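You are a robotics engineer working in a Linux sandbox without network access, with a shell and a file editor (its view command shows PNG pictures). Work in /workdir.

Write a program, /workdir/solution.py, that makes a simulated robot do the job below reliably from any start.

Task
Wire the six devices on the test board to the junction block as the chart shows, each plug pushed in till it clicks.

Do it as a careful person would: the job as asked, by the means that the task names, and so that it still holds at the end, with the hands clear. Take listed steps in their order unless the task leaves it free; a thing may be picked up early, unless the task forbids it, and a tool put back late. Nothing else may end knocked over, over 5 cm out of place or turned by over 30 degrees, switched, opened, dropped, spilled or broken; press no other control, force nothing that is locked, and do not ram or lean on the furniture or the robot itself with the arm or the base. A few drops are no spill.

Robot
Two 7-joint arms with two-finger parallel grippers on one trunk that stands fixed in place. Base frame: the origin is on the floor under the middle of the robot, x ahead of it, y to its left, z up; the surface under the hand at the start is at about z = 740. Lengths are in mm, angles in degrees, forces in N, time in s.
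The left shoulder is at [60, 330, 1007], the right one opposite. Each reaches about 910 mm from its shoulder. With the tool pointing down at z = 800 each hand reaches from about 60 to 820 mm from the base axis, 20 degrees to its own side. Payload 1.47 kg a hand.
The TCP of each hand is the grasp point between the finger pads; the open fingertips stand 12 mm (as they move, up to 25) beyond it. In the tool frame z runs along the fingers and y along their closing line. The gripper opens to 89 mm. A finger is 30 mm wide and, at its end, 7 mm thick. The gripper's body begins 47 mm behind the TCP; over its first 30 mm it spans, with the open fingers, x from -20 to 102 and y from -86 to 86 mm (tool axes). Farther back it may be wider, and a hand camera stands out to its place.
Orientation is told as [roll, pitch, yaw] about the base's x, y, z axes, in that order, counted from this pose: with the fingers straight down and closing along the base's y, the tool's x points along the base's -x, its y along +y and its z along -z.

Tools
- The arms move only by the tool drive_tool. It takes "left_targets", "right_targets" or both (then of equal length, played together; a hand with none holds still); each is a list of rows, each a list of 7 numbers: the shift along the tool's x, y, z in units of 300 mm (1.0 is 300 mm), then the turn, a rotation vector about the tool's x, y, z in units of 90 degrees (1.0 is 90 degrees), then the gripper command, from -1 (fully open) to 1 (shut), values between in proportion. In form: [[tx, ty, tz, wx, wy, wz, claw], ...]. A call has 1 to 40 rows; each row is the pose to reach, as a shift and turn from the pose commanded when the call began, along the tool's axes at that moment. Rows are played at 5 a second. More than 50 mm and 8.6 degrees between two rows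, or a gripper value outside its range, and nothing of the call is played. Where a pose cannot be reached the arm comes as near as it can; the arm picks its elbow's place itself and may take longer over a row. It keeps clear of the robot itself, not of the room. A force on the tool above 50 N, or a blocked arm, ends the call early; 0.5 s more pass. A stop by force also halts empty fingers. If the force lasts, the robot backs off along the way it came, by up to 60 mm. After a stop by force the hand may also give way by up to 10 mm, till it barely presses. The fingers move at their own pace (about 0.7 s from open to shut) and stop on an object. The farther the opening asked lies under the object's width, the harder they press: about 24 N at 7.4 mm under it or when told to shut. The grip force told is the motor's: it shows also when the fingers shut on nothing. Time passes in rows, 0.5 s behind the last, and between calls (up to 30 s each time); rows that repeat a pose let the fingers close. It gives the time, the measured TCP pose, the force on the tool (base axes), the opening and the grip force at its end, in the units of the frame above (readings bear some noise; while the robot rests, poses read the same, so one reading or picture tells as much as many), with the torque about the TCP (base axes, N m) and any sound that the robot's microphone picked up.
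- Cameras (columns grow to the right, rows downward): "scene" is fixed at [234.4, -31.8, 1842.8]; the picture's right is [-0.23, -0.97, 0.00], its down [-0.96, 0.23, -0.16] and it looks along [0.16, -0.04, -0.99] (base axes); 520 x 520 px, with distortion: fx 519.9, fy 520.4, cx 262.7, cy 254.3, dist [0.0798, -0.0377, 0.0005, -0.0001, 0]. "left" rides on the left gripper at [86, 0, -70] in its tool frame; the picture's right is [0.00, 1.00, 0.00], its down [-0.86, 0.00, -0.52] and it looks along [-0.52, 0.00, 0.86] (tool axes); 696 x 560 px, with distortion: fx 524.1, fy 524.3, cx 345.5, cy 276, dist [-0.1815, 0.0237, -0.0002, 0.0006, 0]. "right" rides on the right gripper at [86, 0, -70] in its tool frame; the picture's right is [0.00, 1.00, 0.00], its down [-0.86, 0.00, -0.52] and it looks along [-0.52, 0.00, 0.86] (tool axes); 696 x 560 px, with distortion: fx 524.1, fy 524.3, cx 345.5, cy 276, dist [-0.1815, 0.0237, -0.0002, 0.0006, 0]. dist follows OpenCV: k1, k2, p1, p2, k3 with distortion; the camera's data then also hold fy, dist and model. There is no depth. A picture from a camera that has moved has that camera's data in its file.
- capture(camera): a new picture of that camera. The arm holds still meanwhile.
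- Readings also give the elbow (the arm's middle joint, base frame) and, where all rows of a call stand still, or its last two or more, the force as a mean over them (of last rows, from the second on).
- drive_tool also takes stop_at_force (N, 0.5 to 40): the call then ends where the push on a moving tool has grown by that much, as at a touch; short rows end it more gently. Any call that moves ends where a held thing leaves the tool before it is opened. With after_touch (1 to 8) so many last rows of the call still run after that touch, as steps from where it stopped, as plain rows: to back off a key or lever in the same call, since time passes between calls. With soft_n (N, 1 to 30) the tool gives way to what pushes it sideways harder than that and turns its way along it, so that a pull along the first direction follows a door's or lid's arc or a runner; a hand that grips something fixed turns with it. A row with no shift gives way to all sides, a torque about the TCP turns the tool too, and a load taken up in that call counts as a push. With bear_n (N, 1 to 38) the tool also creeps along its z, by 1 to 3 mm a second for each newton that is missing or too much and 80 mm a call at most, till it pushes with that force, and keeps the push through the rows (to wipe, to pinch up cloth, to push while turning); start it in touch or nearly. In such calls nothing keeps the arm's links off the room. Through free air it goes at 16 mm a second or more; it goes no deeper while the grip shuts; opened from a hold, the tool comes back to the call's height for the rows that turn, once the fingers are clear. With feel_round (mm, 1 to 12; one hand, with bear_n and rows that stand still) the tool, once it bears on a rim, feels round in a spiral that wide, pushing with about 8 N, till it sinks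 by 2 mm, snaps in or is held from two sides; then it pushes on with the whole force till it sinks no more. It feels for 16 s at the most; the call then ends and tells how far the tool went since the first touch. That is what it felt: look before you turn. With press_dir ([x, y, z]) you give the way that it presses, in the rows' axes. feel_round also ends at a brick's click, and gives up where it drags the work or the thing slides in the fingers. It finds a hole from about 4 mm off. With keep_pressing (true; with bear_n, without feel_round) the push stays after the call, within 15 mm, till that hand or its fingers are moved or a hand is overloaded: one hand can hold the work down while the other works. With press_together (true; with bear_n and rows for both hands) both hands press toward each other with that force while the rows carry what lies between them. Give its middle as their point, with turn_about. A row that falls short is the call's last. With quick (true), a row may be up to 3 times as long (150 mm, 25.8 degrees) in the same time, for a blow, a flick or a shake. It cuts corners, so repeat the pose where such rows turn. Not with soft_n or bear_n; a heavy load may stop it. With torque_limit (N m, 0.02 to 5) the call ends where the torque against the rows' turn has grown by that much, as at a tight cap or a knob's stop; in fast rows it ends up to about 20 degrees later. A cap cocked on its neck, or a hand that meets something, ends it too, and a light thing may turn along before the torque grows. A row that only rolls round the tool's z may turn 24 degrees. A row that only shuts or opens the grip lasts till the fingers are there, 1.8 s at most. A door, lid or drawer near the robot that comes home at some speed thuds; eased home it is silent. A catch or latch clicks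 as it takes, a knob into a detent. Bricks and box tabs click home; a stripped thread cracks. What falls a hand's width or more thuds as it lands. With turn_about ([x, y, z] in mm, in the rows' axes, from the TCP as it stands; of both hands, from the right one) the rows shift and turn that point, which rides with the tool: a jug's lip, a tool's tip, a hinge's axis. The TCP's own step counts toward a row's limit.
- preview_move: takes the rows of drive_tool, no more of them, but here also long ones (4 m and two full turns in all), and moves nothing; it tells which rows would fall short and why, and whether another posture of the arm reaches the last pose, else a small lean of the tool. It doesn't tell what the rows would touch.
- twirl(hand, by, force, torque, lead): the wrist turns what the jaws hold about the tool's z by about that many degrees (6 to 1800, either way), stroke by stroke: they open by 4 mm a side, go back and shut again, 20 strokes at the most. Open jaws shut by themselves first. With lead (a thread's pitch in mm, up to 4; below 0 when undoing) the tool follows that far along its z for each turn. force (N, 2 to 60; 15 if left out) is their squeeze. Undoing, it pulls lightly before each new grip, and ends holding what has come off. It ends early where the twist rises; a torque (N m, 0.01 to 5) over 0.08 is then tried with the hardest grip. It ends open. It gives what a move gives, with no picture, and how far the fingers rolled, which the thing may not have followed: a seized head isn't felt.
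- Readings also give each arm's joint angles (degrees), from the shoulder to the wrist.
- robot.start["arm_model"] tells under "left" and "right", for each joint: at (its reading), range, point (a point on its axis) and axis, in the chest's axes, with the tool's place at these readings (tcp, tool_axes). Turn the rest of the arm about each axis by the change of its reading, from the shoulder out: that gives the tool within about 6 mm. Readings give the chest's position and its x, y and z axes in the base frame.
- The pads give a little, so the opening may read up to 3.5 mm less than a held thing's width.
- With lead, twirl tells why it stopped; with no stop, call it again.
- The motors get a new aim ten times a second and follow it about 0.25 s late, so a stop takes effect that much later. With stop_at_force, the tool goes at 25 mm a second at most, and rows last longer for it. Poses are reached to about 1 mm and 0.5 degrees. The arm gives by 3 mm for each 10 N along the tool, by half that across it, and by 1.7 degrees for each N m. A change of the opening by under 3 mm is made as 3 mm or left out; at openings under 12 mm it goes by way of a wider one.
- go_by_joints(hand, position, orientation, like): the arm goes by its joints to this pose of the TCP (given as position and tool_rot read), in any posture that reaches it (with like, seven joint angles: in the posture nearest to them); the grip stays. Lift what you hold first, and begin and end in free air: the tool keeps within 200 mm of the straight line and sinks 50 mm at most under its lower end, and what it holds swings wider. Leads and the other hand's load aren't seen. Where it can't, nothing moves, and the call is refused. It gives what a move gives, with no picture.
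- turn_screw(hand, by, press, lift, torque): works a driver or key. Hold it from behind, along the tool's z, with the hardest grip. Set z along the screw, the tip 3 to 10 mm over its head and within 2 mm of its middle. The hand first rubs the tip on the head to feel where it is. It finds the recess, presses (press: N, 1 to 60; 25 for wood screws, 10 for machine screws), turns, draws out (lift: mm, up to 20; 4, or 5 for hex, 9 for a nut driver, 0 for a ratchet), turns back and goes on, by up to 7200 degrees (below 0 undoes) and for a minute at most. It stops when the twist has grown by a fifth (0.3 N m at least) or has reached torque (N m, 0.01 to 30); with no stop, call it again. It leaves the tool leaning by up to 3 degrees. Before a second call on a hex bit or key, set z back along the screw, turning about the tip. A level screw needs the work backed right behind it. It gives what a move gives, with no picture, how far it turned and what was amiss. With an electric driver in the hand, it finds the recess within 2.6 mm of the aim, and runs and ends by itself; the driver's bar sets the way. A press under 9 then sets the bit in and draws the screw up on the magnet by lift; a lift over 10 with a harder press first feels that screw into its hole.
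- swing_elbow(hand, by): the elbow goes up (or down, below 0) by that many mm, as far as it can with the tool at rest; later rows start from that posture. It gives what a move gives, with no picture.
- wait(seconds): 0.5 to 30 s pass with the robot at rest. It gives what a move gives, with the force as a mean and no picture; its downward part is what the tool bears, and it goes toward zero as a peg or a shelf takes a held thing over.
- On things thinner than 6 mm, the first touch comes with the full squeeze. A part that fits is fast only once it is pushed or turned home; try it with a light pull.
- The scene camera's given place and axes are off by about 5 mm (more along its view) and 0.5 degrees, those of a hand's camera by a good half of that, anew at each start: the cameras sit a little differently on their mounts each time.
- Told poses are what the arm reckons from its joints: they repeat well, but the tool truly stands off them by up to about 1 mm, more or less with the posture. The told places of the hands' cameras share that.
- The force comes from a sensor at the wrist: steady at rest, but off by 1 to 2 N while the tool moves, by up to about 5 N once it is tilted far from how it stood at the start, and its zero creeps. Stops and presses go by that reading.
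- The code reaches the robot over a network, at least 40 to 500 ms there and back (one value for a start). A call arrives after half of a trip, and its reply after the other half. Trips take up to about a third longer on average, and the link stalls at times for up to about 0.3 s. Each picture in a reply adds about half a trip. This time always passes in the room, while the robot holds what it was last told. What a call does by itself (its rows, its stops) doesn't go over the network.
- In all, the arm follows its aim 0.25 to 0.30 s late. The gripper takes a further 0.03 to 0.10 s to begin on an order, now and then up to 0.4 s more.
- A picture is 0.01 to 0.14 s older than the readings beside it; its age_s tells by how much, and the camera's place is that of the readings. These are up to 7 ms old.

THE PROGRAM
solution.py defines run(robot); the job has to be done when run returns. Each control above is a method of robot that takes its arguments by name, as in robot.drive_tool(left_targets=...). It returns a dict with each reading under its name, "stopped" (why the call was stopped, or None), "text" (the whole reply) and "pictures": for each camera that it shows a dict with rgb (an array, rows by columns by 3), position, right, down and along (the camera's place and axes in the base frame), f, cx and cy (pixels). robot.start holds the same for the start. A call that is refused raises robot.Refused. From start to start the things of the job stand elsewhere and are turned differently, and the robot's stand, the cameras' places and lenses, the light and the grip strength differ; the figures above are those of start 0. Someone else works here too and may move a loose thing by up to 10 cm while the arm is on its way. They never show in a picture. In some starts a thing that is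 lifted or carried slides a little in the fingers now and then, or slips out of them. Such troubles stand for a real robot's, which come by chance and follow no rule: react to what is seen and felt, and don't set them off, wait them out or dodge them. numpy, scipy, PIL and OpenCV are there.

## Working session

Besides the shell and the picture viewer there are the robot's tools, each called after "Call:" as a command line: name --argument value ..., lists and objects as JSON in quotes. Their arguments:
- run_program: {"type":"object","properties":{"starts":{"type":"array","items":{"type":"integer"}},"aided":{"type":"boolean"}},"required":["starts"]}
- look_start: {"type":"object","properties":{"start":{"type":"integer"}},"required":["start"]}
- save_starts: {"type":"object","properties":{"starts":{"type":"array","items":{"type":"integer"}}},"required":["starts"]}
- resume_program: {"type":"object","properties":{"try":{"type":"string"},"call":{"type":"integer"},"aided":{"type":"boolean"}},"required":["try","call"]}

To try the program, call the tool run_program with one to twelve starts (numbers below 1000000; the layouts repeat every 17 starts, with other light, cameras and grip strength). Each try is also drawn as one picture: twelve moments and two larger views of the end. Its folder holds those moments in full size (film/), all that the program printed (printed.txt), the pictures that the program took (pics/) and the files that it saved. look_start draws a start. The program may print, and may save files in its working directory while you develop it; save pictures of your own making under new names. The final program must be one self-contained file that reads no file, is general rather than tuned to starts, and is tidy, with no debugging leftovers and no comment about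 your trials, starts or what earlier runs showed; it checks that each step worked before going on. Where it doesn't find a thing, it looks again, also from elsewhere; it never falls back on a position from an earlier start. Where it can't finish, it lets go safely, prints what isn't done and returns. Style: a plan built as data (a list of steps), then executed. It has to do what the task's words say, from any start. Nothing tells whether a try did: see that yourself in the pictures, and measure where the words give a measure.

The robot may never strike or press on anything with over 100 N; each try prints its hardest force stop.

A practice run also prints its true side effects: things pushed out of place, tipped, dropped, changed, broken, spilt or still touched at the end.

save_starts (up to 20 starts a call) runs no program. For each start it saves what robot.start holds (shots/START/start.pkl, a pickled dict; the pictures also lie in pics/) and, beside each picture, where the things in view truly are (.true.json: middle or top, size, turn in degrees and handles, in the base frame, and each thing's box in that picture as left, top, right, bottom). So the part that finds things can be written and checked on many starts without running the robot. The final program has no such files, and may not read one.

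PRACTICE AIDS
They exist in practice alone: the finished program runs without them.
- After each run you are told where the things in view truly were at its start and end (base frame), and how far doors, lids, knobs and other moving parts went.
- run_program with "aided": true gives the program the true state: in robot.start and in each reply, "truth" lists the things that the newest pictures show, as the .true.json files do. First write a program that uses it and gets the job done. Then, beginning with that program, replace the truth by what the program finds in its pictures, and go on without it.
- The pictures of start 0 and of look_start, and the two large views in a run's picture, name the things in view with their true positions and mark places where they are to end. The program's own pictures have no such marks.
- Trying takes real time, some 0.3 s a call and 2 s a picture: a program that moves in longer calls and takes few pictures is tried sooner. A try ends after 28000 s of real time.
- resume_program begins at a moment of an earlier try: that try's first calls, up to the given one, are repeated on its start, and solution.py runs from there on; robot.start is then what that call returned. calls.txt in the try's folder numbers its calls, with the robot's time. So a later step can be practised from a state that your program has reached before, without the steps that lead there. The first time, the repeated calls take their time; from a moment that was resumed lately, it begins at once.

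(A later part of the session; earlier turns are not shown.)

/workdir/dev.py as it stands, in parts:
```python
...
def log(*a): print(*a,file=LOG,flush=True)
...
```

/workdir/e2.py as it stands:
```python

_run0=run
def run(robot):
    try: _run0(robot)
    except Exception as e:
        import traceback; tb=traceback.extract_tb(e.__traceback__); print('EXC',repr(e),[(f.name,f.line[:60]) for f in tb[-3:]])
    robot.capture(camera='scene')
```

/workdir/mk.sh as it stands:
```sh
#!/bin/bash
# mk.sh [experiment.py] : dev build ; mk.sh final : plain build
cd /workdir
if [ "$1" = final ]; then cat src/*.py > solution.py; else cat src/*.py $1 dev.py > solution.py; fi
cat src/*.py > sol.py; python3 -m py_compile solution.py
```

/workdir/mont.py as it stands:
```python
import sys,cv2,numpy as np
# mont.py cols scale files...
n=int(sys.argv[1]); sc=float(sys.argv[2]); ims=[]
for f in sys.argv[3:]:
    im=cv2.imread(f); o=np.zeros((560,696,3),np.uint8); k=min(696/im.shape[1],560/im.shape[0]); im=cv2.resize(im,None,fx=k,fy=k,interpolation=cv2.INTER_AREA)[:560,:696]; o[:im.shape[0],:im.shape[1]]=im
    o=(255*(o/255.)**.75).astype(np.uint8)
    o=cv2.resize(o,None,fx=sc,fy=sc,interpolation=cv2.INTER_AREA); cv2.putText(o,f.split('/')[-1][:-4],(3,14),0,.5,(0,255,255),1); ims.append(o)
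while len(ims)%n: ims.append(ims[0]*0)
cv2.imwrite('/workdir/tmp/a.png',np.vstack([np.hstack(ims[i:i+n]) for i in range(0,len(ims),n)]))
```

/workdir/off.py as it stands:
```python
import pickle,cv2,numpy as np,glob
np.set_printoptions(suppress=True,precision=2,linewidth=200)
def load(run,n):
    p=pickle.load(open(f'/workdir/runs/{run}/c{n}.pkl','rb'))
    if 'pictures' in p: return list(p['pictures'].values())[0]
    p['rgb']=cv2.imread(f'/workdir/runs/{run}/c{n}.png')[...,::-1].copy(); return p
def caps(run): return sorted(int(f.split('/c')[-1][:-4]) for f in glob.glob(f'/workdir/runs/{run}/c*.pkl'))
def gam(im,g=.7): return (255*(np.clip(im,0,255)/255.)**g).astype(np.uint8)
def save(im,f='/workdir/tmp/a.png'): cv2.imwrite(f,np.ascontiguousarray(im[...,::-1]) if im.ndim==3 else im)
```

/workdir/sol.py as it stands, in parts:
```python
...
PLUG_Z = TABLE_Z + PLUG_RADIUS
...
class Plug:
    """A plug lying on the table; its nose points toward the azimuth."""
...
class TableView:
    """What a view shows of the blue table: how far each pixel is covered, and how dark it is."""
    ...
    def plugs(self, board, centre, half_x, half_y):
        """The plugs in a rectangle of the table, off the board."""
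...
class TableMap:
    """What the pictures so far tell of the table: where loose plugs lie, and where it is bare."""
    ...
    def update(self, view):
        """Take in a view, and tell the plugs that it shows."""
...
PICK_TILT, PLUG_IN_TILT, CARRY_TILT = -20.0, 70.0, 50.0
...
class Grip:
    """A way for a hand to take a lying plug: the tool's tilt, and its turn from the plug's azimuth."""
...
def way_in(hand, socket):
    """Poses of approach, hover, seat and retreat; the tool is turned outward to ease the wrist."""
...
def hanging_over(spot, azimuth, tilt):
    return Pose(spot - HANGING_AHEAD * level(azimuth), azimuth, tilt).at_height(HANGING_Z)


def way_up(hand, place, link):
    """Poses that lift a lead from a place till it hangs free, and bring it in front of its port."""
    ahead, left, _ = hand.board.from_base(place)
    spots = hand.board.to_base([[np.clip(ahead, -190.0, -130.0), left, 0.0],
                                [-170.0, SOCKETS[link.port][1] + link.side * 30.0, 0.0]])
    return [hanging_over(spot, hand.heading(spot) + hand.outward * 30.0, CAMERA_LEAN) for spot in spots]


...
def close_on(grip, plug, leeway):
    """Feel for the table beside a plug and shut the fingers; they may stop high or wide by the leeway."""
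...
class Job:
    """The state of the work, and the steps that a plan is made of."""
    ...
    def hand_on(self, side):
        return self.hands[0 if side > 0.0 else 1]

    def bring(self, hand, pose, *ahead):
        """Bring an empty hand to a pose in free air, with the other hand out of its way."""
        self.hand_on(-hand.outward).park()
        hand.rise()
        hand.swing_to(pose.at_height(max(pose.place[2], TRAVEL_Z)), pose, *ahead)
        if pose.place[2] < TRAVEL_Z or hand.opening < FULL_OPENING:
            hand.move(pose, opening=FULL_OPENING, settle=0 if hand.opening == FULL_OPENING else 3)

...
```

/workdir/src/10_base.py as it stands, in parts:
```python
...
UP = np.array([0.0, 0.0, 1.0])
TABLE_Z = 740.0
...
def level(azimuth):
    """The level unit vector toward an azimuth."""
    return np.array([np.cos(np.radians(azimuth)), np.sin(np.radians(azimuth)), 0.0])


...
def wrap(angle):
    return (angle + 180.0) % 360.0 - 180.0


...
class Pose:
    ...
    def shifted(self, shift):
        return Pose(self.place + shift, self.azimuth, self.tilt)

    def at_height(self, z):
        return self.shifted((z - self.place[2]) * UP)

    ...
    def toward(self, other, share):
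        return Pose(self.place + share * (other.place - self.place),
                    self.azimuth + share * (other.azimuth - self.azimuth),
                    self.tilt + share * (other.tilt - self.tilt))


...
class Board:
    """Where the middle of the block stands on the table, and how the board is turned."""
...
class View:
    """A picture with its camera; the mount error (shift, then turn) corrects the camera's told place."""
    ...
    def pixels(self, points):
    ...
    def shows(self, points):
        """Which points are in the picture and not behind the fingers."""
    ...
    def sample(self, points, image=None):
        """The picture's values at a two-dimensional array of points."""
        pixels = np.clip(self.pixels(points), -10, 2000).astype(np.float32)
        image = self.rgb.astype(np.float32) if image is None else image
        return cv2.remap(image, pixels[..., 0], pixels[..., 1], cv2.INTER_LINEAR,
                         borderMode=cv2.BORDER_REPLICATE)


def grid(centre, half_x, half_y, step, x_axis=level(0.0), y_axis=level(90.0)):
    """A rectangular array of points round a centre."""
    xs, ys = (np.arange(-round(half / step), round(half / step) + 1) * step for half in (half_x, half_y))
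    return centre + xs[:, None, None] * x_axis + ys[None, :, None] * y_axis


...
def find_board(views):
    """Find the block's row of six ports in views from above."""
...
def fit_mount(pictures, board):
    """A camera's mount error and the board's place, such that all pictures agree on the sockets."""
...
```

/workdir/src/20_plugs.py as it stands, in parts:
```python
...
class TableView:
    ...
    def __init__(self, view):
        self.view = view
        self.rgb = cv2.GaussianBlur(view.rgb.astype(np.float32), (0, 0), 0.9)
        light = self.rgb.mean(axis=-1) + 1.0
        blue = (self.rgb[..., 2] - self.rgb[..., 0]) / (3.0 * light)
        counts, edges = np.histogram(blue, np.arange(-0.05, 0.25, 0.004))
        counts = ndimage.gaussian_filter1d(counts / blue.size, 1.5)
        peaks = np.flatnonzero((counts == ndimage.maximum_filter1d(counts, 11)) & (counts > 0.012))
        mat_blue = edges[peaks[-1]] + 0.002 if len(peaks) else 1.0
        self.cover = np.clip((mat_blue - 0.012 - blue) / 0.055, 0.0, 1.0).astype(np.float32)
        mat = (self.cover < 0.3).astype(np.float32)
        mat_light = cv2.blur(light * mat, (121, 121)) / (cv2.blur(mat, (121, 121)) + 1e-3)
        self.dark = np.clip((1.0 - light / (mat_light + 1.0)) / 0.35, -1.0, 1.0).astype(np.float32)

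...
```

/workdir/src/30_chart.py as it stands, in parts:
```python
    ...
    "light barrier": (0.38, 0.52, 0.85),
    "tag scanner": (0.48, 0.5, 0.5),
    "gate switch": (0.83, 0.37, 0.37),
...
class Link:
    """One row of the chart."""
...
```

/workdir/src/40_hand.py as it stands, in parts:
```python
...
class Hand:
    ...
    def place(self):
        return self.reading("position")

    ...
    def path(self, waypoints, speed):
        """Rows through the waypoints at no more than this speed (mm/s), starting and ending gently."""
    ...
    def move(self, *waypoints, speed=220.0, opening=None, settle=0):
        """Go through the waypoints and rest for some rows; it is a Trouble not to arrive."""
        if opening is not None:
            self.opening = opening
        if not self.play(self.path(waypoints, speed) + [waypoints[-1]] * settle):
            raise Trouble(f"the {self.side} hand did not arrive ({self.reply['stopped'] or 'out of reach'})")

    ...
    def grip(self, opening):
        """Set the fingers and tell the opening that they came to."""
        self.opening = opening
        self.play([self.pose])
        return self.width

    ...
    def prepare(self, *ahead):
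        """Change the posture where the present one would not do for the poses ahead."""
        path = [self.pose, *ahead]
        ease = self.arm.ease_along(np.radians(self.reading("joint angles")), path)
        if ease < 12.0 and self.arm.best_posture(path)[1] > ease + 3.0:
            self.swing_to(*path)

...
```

View /workdir/tmp/a.png

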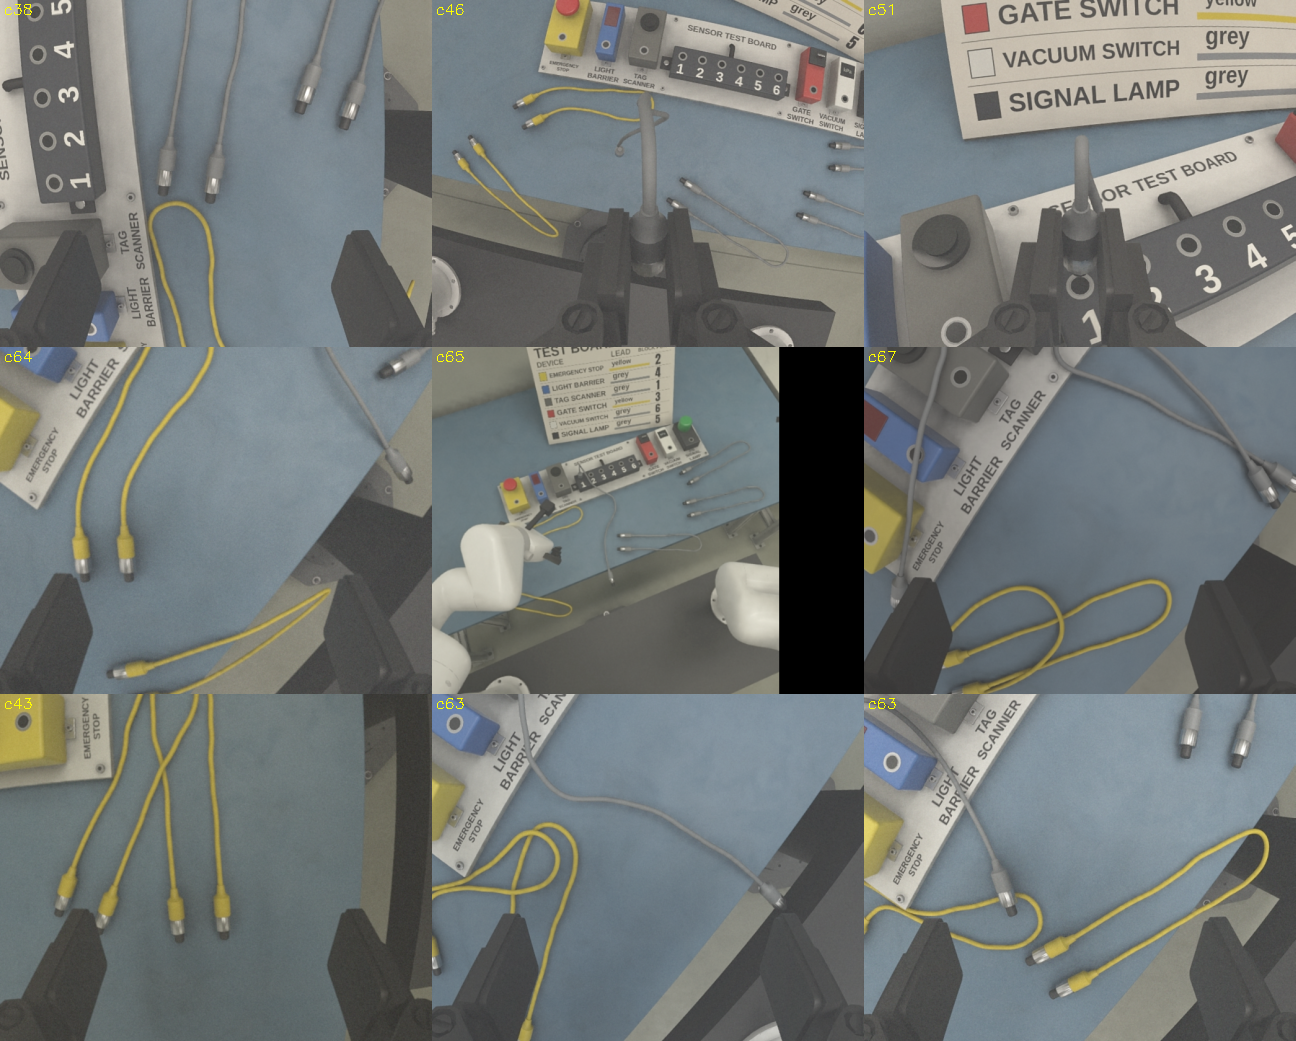

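```bash
cd /workdir; python3 - <<'E'
import cv2,numpy as np,glob
ims=[]
for s in (7,0,1,3):
    fs=sorted(glob.glob(f'runs/011_start{s}/film/*.png'))[7:11]
    row=[]
    for f in fs:
        im=cv2.imread(f); print(f,im.shape)
        im=im[90:400,60:380]
        im=(255*(im/255.)**.7).astype(np.uint8)
        cv2.putText(im,f'{s} '+f.split('/')[-1][:-4],(3,14),0,.5,(0,255,255),1); row.append(im)
    ims.append(np.hstack(row))
cv2.imwrite('tmp/a.png',np.vstack(ims))
E
python3 - <<'E'
import pickle
for s,cs in ((7,(46,51,64)),(0,(46,51,67)),(1,(47,52,63)),(3,(47,52,63))):
    for c in cs:
        p=pickle.load(open(f'/workdir/runs/011_start{s}/c{c}.pkl','rb'))
        print(s,c,[(t['name'][:6],t['centre']) for t in p['truth'] if 'grey plug' in t['name']])
E
```

```text
runs/011_start7/film/07_76s.png (400, 640, 3)
runs/011_start7/film/08_88s.png (400, 640, 3)
runs/011_start7/film/09_98s.png (400, 640, 3)
runs/011_start7/film/10_105s.png (400, 640, 3)
runs/011_start0/film/07_91s.png (400, 640, 3)
runs/011_start0/film/08_105s.png (400, 640, 3)
runs/011_start0/film/09_124s.png (400, 640, 3)
runs/011_start0/film/10_140s.png (400, 640, 3)
runs/011_start1/film/07_73s.png (400, 640, 3)
runs/011_start1/film/08_84s.png (400, 640, 3)
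runs/011_start1/film/09_96s.png (400, 640, 3)
runs/011_start1/film/10_103s.png (400, 640, 3)
runs/011_start3/film/07_82s.png (400, 640, 3)
runs/011_start3/film/08_95s.png (400, 640, 3)
runs/011_start3/film/09_108s.png (400, 640, 3)
runs/011_start3/film/10_116s.png (400, 640, 3)
7 46 [('grey p', [316.0, -110.0, 747.0]), ('grey p', [354.0, -126.0, 747.0]), ('grey p', [337.0, -352.0, 747.0]), ('grey p', [379.0, -357.0, 747.0]), ('grey p', [336.0, -47.0, 1187.0]), ('grey p', [393.0, 10.0, 804.0])]
7 51 [('grey p', [316.0, -110.0, 747.0]), ('grey p', [354.0, -126.0, 747.0]), ('grey p', [337.0, -352.0, 747.0]), ('grey p', [379.0, -357.0, 747.0]), ('grey p', [567.0, -64.0, 833.0]), ('grey p', [255.0, -39.0, 735.0])]
7 64 [('grey p', [316.0, -110.0, 747.0]), ('grey p', [354.0, -126.0, 747.0]), ('grey p', [337.0, -352.0, 747.0]), ('grey p', [379.0, -357.0, 747.0]), ('grey p', [568.0, -65.0, 795.0]), ('grey p', [256.0, -40.0, 733.0])]
0 46 [('grey p', [299.0, -99.0, 749.0]), ('grey p', [312.0, -80.0, 748.0]), ('grey p', [343.0, -374.0, 747.0]), ('grey p', [385.0, -377.0, 747.0]), ('grey p', [337.0, -47.0, 1185.0]), ('grey p', [416.0, -80.0, 798.0])]
0 51 [('grey p', [299.0, -99.0, 749.0]), ('grey p', [312.0, -80.0, 748.0]), ('grey p', [343.0, -374.0, 747.0]), ('grey p', [385.0, -377.0, 747.0]), ('grey p', [566.0, -65.0, 832.0]), ('grey p', [525.0, 197.0, 753.0])]
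0 67 [('grey p', [299.0, -99.0, 749.0]), ('grey p', [312.0, -80.0, 748.0]), ('grey p', [343.0, -374.0, 747.0]), ('grey p', [385.0, -377.0, 747.0]), ('grey p', [569.0, -65.0, 795.0]), ('grey p', [527.0, 197.0, 753.0])]
1 47 [('grey p', [398.0, 178.0, 810.0]), ('grey p', [290.0, 124.0, 1187.0]), ('grey p', [300.0, -182.0, 747.0]), ('grey p', [342.0, -183.0, 747.0]), ('grey p', [372.0, 28.0, 747.0]), ('grey p', [408.0, 4.0, 748.0])]
1 52 [('grey p', [200.0, 186.0, 726.0]), ('grey p', [519.0, 85.0, 834.0]), ('grey p', [300.0, -182.0, 747.0]), ('grey p', [342.0, -183.0, 747.0]), ('grey p', [372.0, 28.0, 747.0]), ('grey p', [408.0, 4.0, 748.0])]
1 63 [('grey p', [200.0, 185.0, 727.0]), ('grey p', [517.0, 85.0, 795.0]), ('grey p', [300.0, -182.0, 747.0]), ('grey p', [342.0, -183.0, 747.0]), ('grey p', [372.0, 28.0, 747.0]), ('grey p', [408.0, 4.0, 748.0])]
3 47 [('grey p', [340.0, 34.0, 748.0]), ('grey p', [384.0, 57.0, 748.0]), ('grey p', [355.0, -243.0, 747.0]), ('grey p', [394.0, -259.0, 747.0]), ('grey p', [357.0, 90.0, 804.0]), ('grey p', [338.0, 119.0, 1187.0])]
3 52 [('grey p', [340.0, 34.0, 748.0]), ('grey p', [384.0, 57.0, 748.0]), ('grey p', [355.0, -243.0, 747.0]), ('grey p', [394.0, -259.0, 747.0]), ('grey p', [437.0, 261.0, 751.0]), ('grey p', [568.0, 84.0, 836.0]), ('grey p', [440.0, -180.0, 748.0])]
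3 63 [('grey p', [340.0, 34.0, 748.0]), ('grey p', [384.0, 57.0, 748.0]), ('grey p', [355.0, -243.0, 747.0]), ('grey p', [394.0, -259.0, 747.0]), ('grey p', [437.0, 261.0, 751.0]), ('grey p', [567.0, 85.0, 795.0]), ('grey p', [440.0, -180.0, 748.0])]
```

View /workdir/tmp/a.png

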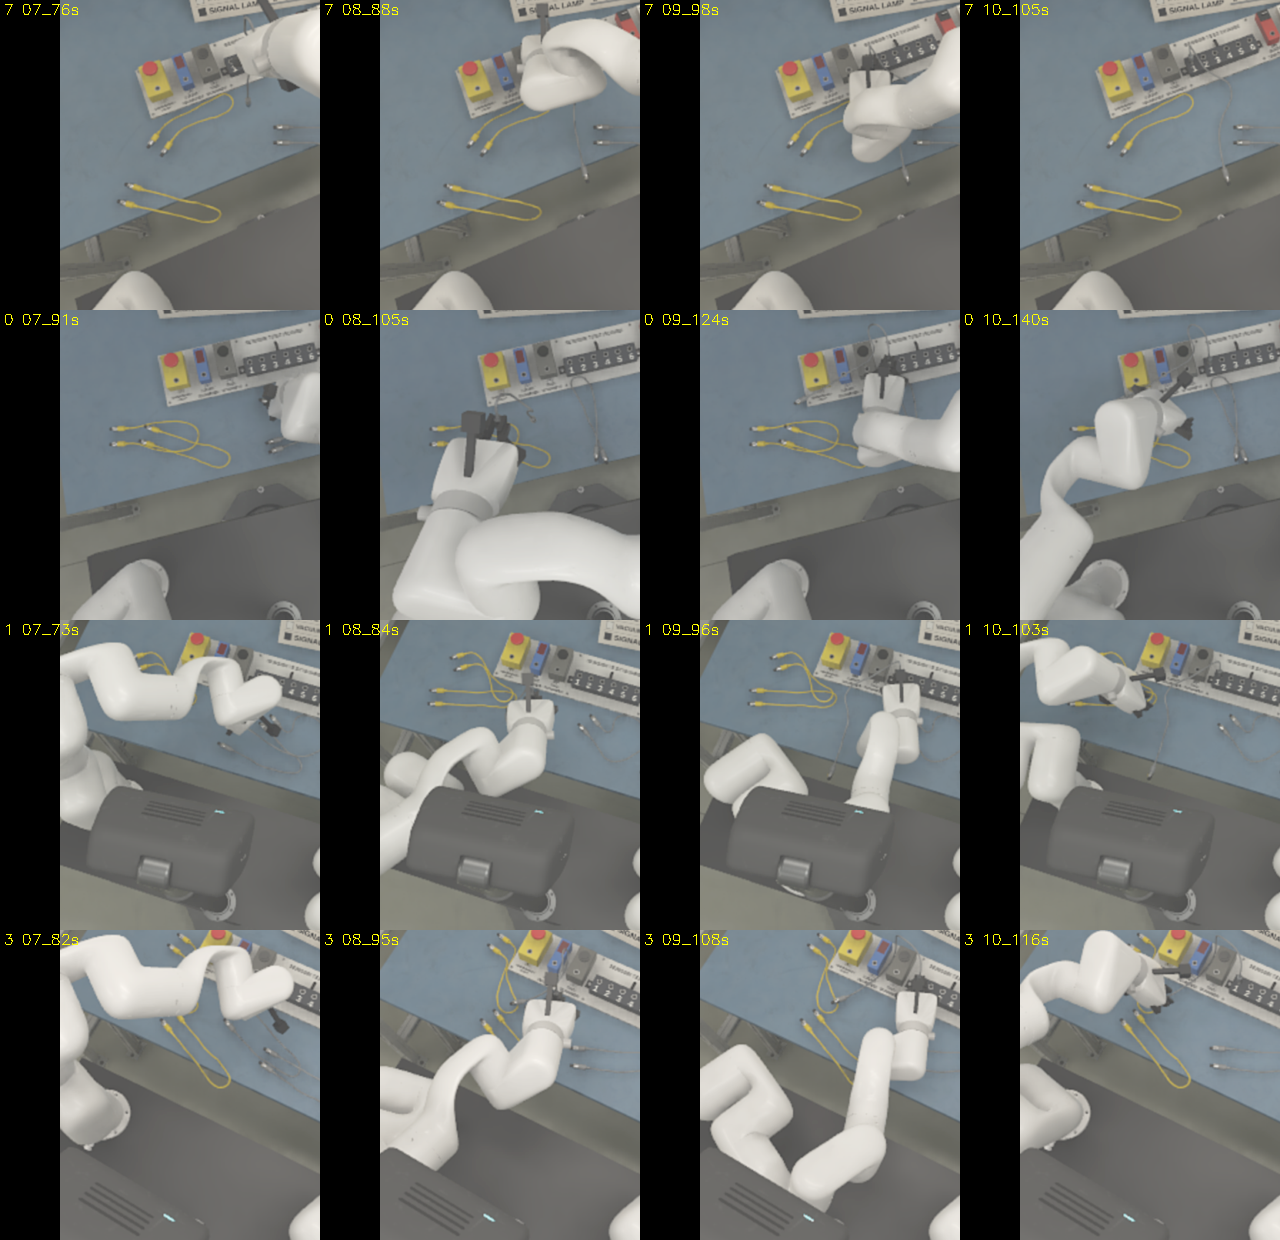

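```bash
cd /workdir
cat > t7.py <<'E'
from off import *; import sol; from sol import *
import sys
run=sys.argv[1]
for c in caps(run):
    p=load(run,c)
    if not p['who'].startswith(('survey','look_again')): continue
    v=View(p); t=TableView(v)
    tr=[x for x in p['truth'] if 'plug' in x['name']]
    b=Board(np.array([2000.,0,740]),0)
    for pl in t.plugs(b,np.array([420,0,0]),200,600):
        pts=grid(pl.middle-7*level(pl.azimuth),7,4,1,level(pl.azimuth),level(pl.azimuth+90))
        d=[np.linalg.norm(np.array(x['centre'])[:2]-pl.middle[:2]) for x in tr]
        print(c,pl.middle[:2].round(),round(pl.azimuth),pl.colour,round(pl.score,2),np.median(v.sample(pts).reshape(-1,3),axis=0),tr[np.argmin(d)]['name'],round(min(d)))
E
python3 t7.py 011_start10; python3 mont.py 2 0.9 runs/011_start10/c{32,34,37,39}.png
```

```text
32 [510. 333.] 65 yellow 0.96 [151.48 130.34  48.14] yellow plug 4
32 [473. 351.] 64 yellow 0.92 [153.44 132.93  48.45] yellow plug 5
32 [366. 356.] 91 yellow 0.87 [141.76 122.86  46.92] yellow plug 5
32 [408. 358.] 93 yellow 0.84 [141.1  123.21  46.53] yellow plug 5
34 [403.  -9.] 81 grey 0.92 [98.8  97.82 88.05] grey plug 4
34 [298. -14.] 83 grey 0.89 [92.34 91.89 82.62] grey plug 5
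34 [339. -19.] 84 grey 0.88 [90.69 89.72 81.86] grey plug 4
34 [444. -16.] 81 grey 0.67 [97.37 97.   87.34] grey plug 2
37 [398.  -8.] 81 grey 0.98 [92.07 92.92 91.56] grey plug 3
37 [333. -18.] 84 grey 0.97 [86.18 87.21 85.8 ] grey plug 2
37 [292. -13.] 84 grey 0.94 [85.86 86.49 84.88] grey plug 2
37 [ 281. -322.] 76 grey 0.92 [92.38 93.03 91.41] grey plug 3
37 [ 321. -333.] 76 grey 0.92 [92.25 92.53 90.53] grey plug 3
37 [ 400. -277.] 97 grey 0.88 [96.88 97.2  95.28] grey plug 95
37 [439. -15.] 81 grey 0.79 [89.72 89.94 88.14] grey plug 3
37 [ 441. -271.] 96 grey 0.59 [95.45 96.29 94.45] grey plug 133
37 [ 464. -425.] 175 grey 0.48 [150.35 148.53 140.8 ] grey plug 166
39 [ 401. -280.] 97 grey 0.97 [88.25 88.38 87.19] grey plug 94
39 [ 322. -335.] 77 grey 0.92 [85.62 86.31 85.52] grey plug 2
39 [ 443. -274.] 97 grey 0.68 [94.   94.04 91.94] grey plug 133
43 [361. 354.] 92 yellow 0.96 [139.64 121.7   44.39] yellow plug 8
43 [402. 356.] 92 yellow 0.95 [136.77 118.98  44.84] yellow plug 9
```

View /workdir/tmp/a.png

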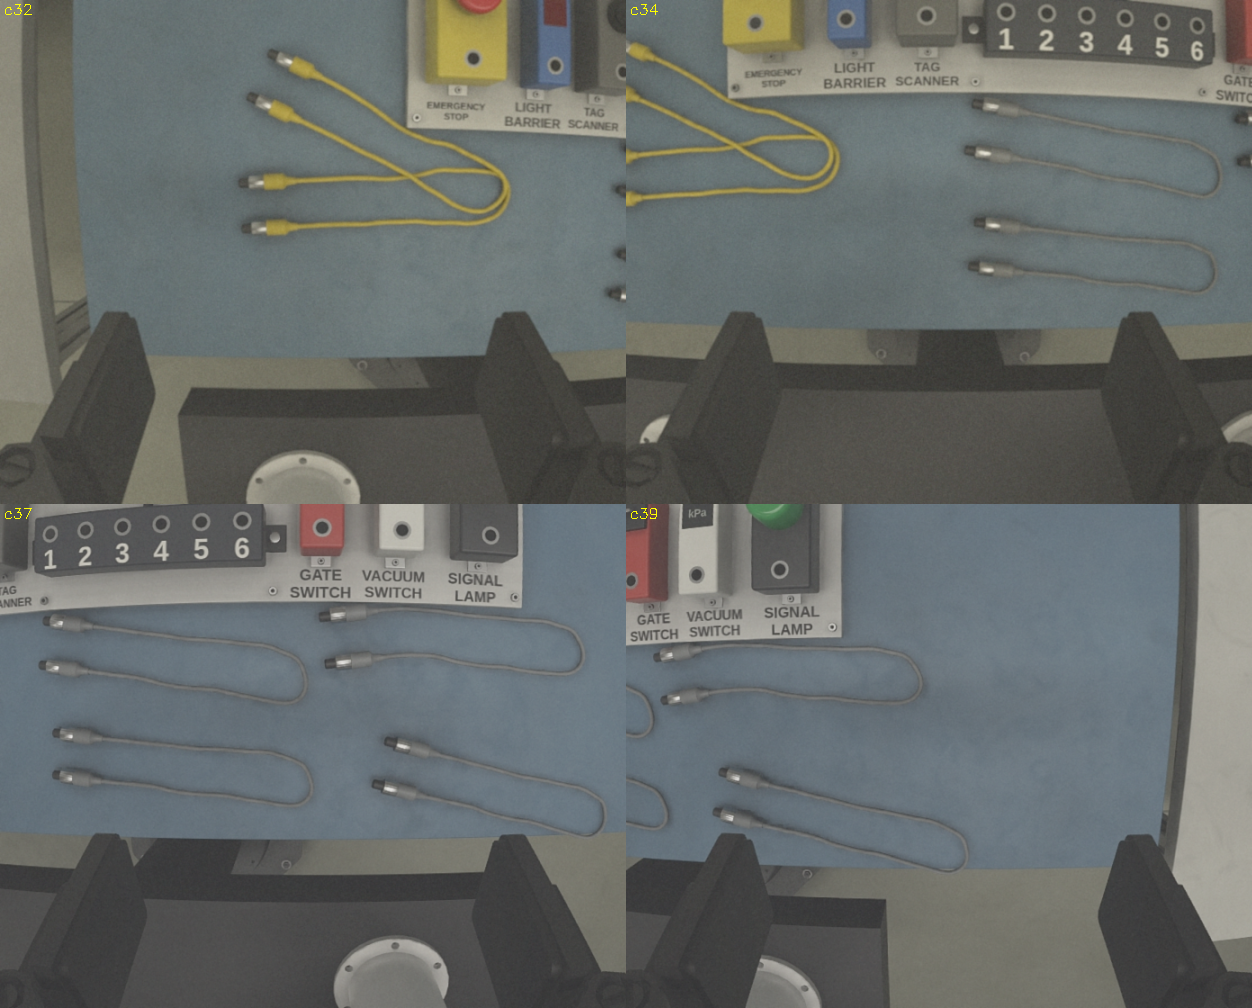

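```bash
cd /workdir; cat >> off.py <<'E'
def calib(run):
    import sol,os
    f=f'/workdir/runs/{run}/calib.pk'
    if os.path.exists(f):
        m,o,y=pickle.load(open(f,'rb')); return m,sol.Board(o,y)
    ps=[load(run,c) for c in caps(run)[:14]]
    b=sol.find_board([sol.View([p for p in ps if p['who'].startswith('find_board')][-1])]); m={'scene':np.zeros(6)}
    for cam in('right','left'):
        m[cam],b=sol.fit_mount([p for p in ps if p['who'].startswith('calibrate') and p['cam']==cam],b)
    pickle.dump((m,b.origin,b.yaw),open(f,'wb')); return m,b
def view(run,c):
    import sol
    p=load(run,c); return sol.View(p,calib(run)[0][p['cam']],p['reading'].get(p['cam']+'_width',89))
E
cat > t7.py <<'E'
from off import *; import sol; from sol import *
import sys
run=sys.argv[1]; m,b=calib(run); T=TableMap(b)
for c in caps(run):
    p=load(run,c)
    if not p['who'].startswith(('survey','look_again')): continue
    v=view(run,c)
    tr=[x for x in p['truth'] if 'plug' in x['name']]
    for pl in T.update(v):
        d=[np.linalg.norm(np.array(x['centre'])[:2]-pl.middle[:2]) for x in tr]
        if min(d)>3: print(c,pl.middle[:2].round(),round(pl.azimuth),pl.colour,round(pl.score,2),v.pixels(pl.middle).round(),tr[np.argmin(d)]['name'],round(min(d)))
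    if c==int(sys.argv[2]): t=TableView(v); save(np.hstack([v.rgb,np.dstack([(t.cover*255).astype(np.uint8)]*3)]))
E
python3 t7.py 011_start10 34
```

```text
32 [508. 335.] 65 yellow 0.91 [328.  72.] yellow plug 4
32 [361. 360.] 90 yellow 0.82 [299. 253.] yellow plug 3
34 [367. 311.] 88 grey 0.51 [ 40. 214.] yellow plug 50
37 [ 403. -278.] 97 grey 0.88 [392. 173.] grey plug 97
37 [ 444. -272.] 97 grey 0.59 [385. 121.] grey plug 135
39 [ 403. -280.] 98 grey 0.97 [ 66. 214.] grey plug 95
39 [ 444. -273.] 97 grey 0.68 [ 57. 165.] grey plug 134
```

View /workdir/tmp/a.png

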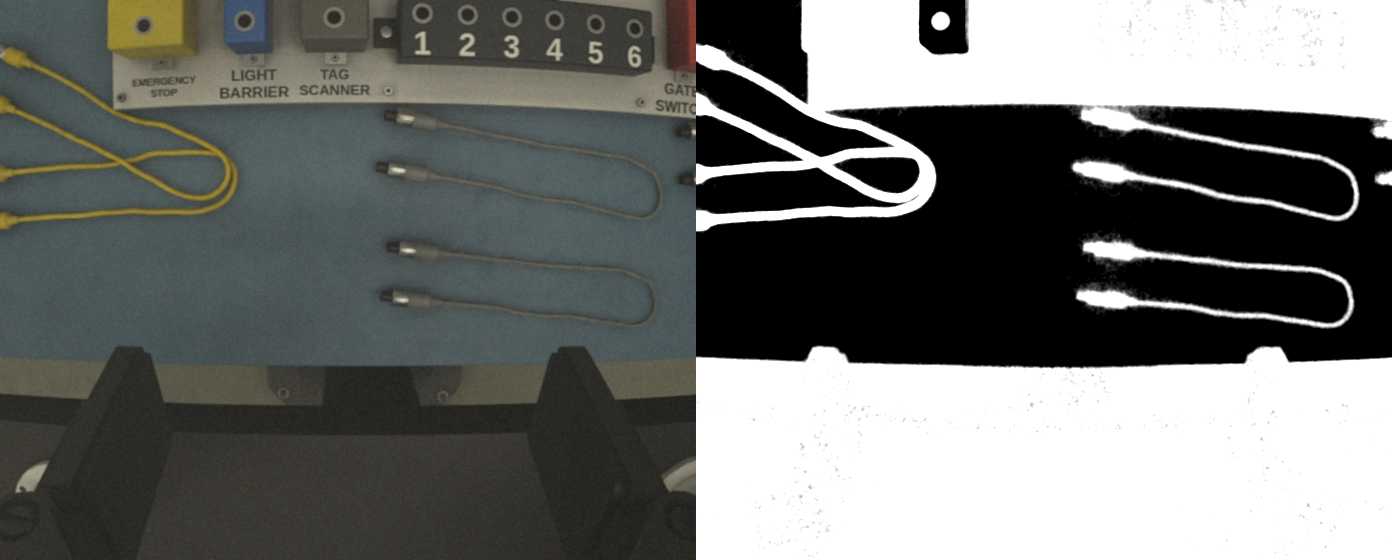

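```bash
cd /workdir; cat > t8.py <<'E'
from off import *; import sol; from sol import *
import sys,os
runs=[r.split('/')[-1] for a in sys.argv[1:] for r in sorted(glob.glob('runs/'+a+'*'))]
res={}; miss=[]; false=[]
for run in runs:
    try: m,b=calib(run)
    except Exception as e: print(run,'nocal',e); continue
    for c in caps(run):
        p=pickle.load(open(f'runs/{run}/c{c}.pkl','rb'))
        if not p['who'].startswith(('survey','look_again','look_for')): continue
        v=view(run,c); T=TableMap(b); found=T.update(v)
        tr=[x for x in p['truth'] if 'plug' in x['name']]
        used=set()
        for pl in found:
            d=[np.linalg.norm(np.array(x['centre'])[:2]-pl.middle[:2]) for x in tr]; i=int(np.argmin(d)); x=tr[i]
            if d[i]>8:
                if pl.score<0.58 or d[i]<35: false.append((run,c,pl.middle[:2].round(),pl.colour,round(pl.score,2),round(d[i])))
                continue
            used.add(i); e=pl.middle-np.array(x['centre'])
            ya=x['yaw'] if 'yaw' in x else x.get('turn',0)
            res.setdefault((p['who'][:6],pl.colour),[]).append((e@level(pl.azimuth),e@level(pl.azimuth+90),(pl.azimuth-ya)%180-90,pl.score))
            if pl.colour not in x['name']: print('colour',run,c)
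        for i,x in enumerate(tr):
            q=np.array(x['centre'],float)
            if i not in used and 744<q[2]<752 and v.shows(grid(q,30,30,10)).all(): miss.append((run,c,x['name'],x['centre']))
for k,v in sorted(res.items()): v=np.array(v); print(k,len(v),'mean',v.mean(0),'sd',v.std(0),'max',np.abs(v).max(0)[:3],'minscore',v[:,3].min().round(2))
print('miss',miss); print('false',false)
E
python3 -c "
import pickle;p=pickle.load(open('runs/011_start7/c38.pkl','rb'));print(p['truth'][:3])"; time python3 t8.py 011 010
```

```text
[{'name': 'yellow lead', 'centre': [260.0, 182.0, 727.0], 'corners': [[206.0, 116.0, 693.0], [220.0, 102.0, 712.0], [335.0, 254.0, 747.0], [303.0, 281.0, 747.0]], 'top_z': 747.0}, {'name': 'yellow plug', 'centre': [319.0, 301.0, 747.0], 'size': [15.0, 15.0, 50.0], 'yaw': -38.0, 'tilt': 90, 'foot_top_z': [737.0, 758.0]}, {'name': 'yellow plug', 'centre': [351.0, 275.0, 747.0], 'size': [15.0, 15.0, 50.0], 'yaw': -39.0, 'tilt': 90, 'foot_top_z': [737.0, 758.0]}]
('look_a', 'grey') 20 mean [-0.34  0.23  0.5   0.94] sd [1.15 0.7  0.88 0.05] max [2.54 1.79 2.69] minscore 0.8
('look_a', 'yellow') 5 mean [-0.76  0.69 -0.84  0.95] sd [0.49 0.8  1.12 0.01] max [1.34 1.66 2.29] minscore 0.93
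('survey', 'grey') 89 mean [-0.64  0.5   0.85  0.91] sd [0.95 0.81 2.01 0.06] max [ 2.91  2.22 10.66] minscore 0.67
('survey', 'yellow') 44 mean [-0.96  0.49 -1.18  0.83] sd [1.17 1.48 3.72 0.1 ] max [ 4.03  4.55 17.12] minscore 0.53
miss [('011_start0', 28, 'yellow plug', [453.0, 237.0, 747.0]), ('010_start7', 37, 'grey plug', [481.0, -65.0, 747.0])]
false [('011_start0', 28, array([381., 110.]), 'grey', np.float32(0.49), 146), ('011_start0', 28, array([426., 297.]), 'grey', np.float32(0.47), 37), ('011_start1', 28, array([346., 389.]), 'grey', np.float32(0.49), 74), ('011_start10', 34, array([367., 311.]), 'grey', np.float32(0.51), 50), ('010_start10', 34, array([367., 307.]), 'grey', np.float32(0.52), 54)]
real	0m47.780s
user	0m47.241s
sys	0m0.718s
```

```bash
cd /workdir; python3 - <<'E'
import re
s=open('src/20_plugs.py').read()
s=s.replace("""        self.cover = np.clip((mat_blue - 0.012 - blue) / 0.055, 0.0, 1.0).astype(np.float32)
""","""        lack = mat_blue - 0.012 - blue
        full_lack = np.maximum(0.8 * ndimage.maximum_filter(lack, 5) - 0.04, 0.06)
        self.cover = np.clip(lack / full_lack, 0.0, 1.0).astype(np.float32)
""")
open('src/20_plugs.py','w').write(s)
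E
./mk.sh e2.py; python3 t8.py 011 010; python3 t7.py 011_start0 28
```

```text
('look_a', 'grey') 20 mean [-0.34  0.22  0.49  0.94] sd [1.15 0.69 0.91 0.05] max [2.54 1.74 2.88] minscore 0.81
('look_a', 'yellow') 5 mean [-0.52  0.69 -0.72  0.94] sd [0.36 0.8  1.13 0.01] max [0.93 1.69 2.15] minscore 0.93
('survey', 'grey') 90 mean [-0.7   0.5   0.87  0.91] sd [0.94 0.81 2.   0.06] max [ 3.04  2.24 10.7 ] minscore 0.69
('survey', 'yellow') 45 mean [-0.84  0.41 -0.74  0.87] sd [1.08 1.31 2.56 0.09] max [ 3.38  4.15 14.74] minscore 0.54
miss []
false [('011_start1', 30, array([465., 356.]), 'yellow', np.float32(0.52), 78)]
28 [450. 235.] 60 yellow 0.66 [386. 215.] yellow plug 3
28 [414. 262.] 49 yellow 0.54 [352. 260.] yellow plug 4
33 [ 444. -409.] 122 grey 0.93 [491. 184.] grey plug 67
33 [ 479. -387.] 122 grey 0.93 [465. 139.] grey plug 95
35 [ 479. -387.] 121 grey 0.96 [123. 177.] grey plug 95
35 [ 444. -409.] 121 grey 0.96 [151. 219.] grey plug 67
```

View /workdir/tmp/a.png

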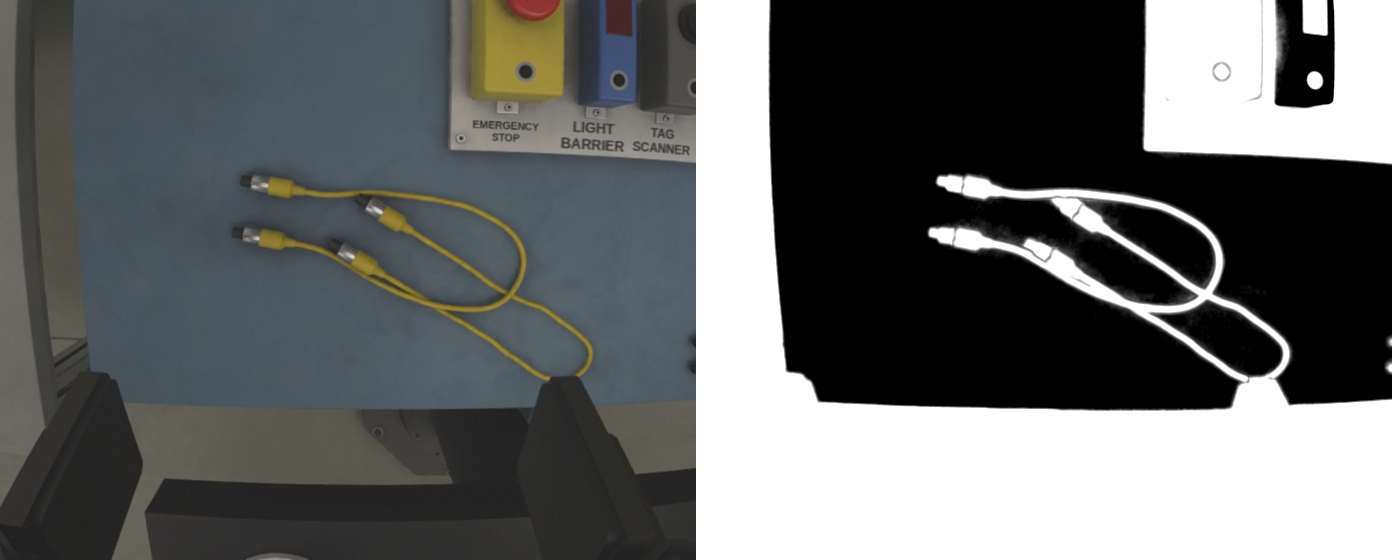

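```bash
cd /workdir; cat > e4.py <<'E'

def lay_way(hand, socket, direction, R0=370., H=433.):
    approach = way_in(hand, socket)[0]
    top = hanging_over(hand.board.socket(socket) + R0*level(direction), approach.azimuth, CARRY_TILT)
    low = approach.place[2]-TABLE_Z
    return [top]+[top.toward(approach,s).at_height(TABLE_Z+np.sqrt(H*H-s*s*(H*H-low*low))) for s in (0.12,0.4,0.7,0.9,1.0)]

def run(robot):
    job=Job(robot); job.find_board()
    for h in job.hands: h.board=job.board
    b=job.board
    seed=int(abs(robot.start['left_position'][0]*10))
    tr=[t for t in robot.truth if 'plug' in t['name']]
    def others(t): return sorted(np.linalg.norm(np.subtract(t['centre'],o['centre'])) for o in tr if o is not t)
    c=[t for t in tr if 'grey' in t['name'] and 36<others(t)[0]<48 and others(t)[1]>50 and t['centre'][0]<b.origin[0]-110 and t['centre'][2]<749]
    t=min(c,key=lambda t:abs(t['centre'][1]-b.origin[1]))
    az=t['yaw']+90
    if np.sin(np.radians(az))<0: az+=180
    plug=Plug(np.append(t['centre'][:2],PLUG_Z),wrap(az),'grey')
    partner=min((o for o in tr if o is not t),key=lambda o:np.linalg.norm(np.subtract(t['centre'],o['centre'])))
    side=np.sign((np.array(partner['centre'])-plug.middle)@level(az+90))
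    hand=job.hand_on(1 if seed%2 else -1); grip=Grip(hand)
    log('PICK',hand.side,plug,side)
    link=Link('tag scanner','grey','port 1')
    job.bring(hand,grip.way(plug)[0],*grip.way(plug),*way_up(hand,plug.middle,link))
    close_on(grip,plug,4.); hand.move(grip.way(plug)[-1])
    hand.move(way_up(hand,hand.place,link)[0],speed=150.)
    def B():
        ps=[x for x in hand.reply['truth'] if x['name']=='grey plug' and np.linalg.norm(np.array(x['centre'])-hand.place)>60]
        ps=[x for x in ps if min(np.linalg.norm(np.subtract(x['centre'],o)) for o in rest)>3]
        return ps
    rest=[o['centre'] for o in tr if o is not t and o is not partner]
    for socket,direction,R0,H in (('port 1',125,370,433),('port 3',-125,370,433),('port 4',140,370,433),('port 6',-115,370,433),('port 2',-140,370,415),('port 5',118,370,415),('port 3',-128,350,415),('port 1',128,350,415)):
        way=lay_way(hand,socket,direction,R0,H); hover=way_in(hand,socket)[1]
        hand.prepare(*way,hover)
        hand.move(way[0],speed=150.,settle=2)
        m=b.socket(socket); N=m+R0*level(direction)
        out=[]
        for x in B():
            if x['centre'][2]>760: d=np.array(x['centre'])-way[0].place; out.append(('hang',round(d@level(way[0].azimuth)),round(d@level(way[0].azimuth+90)*side),x['centre'][2]))
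        hand.move(*way[1:],speed=150.)
        for st in('appr','hover'):
            if st=='hover': hand.move(hover,speed=150.,settle=1)
            for x in B():
                d=np.array(x['centre'])-m; out.append((st,round(np.hypot(*d[:2])),round(d@level(direction+90)),round((x['yaw']+90-direction+90)%180-90),x['centre'][2]))
        robot.capture(camera='scene')
        log('RES',socket,direction,R0,H,out)
        hand.move(way[-1],way[-1].shifted(-60*level(0)+100*UP),hanging_over(m+200*level(direction),hover.azimuth,CARRY_TILT),speed=180.)
        rest=[x['centre'] for x in hand.reply['truth'] if x['name']=='grey plug' and x['centre'][2]<760]+rest
E
sed -i 's/^_run0=run/&/' e2.py; cat e4.py e2.py > tmp/e.py; ./mk.sh tmp/e.py; grep -n "class Link" -A12 src/30_chart.py
```

```text
27:class Link:
28-    """One row of the chart."""
29-    device: str
30-    colour: str
31-    port: str
32-
33-    @property
34-    def side(self):
35-        """1 for a device on the left of the block, -1 for one on its right."""
36-        return np.sign(SOCKETS[self.device][1])
37-
38-
39-def find_chart(view, board):
```

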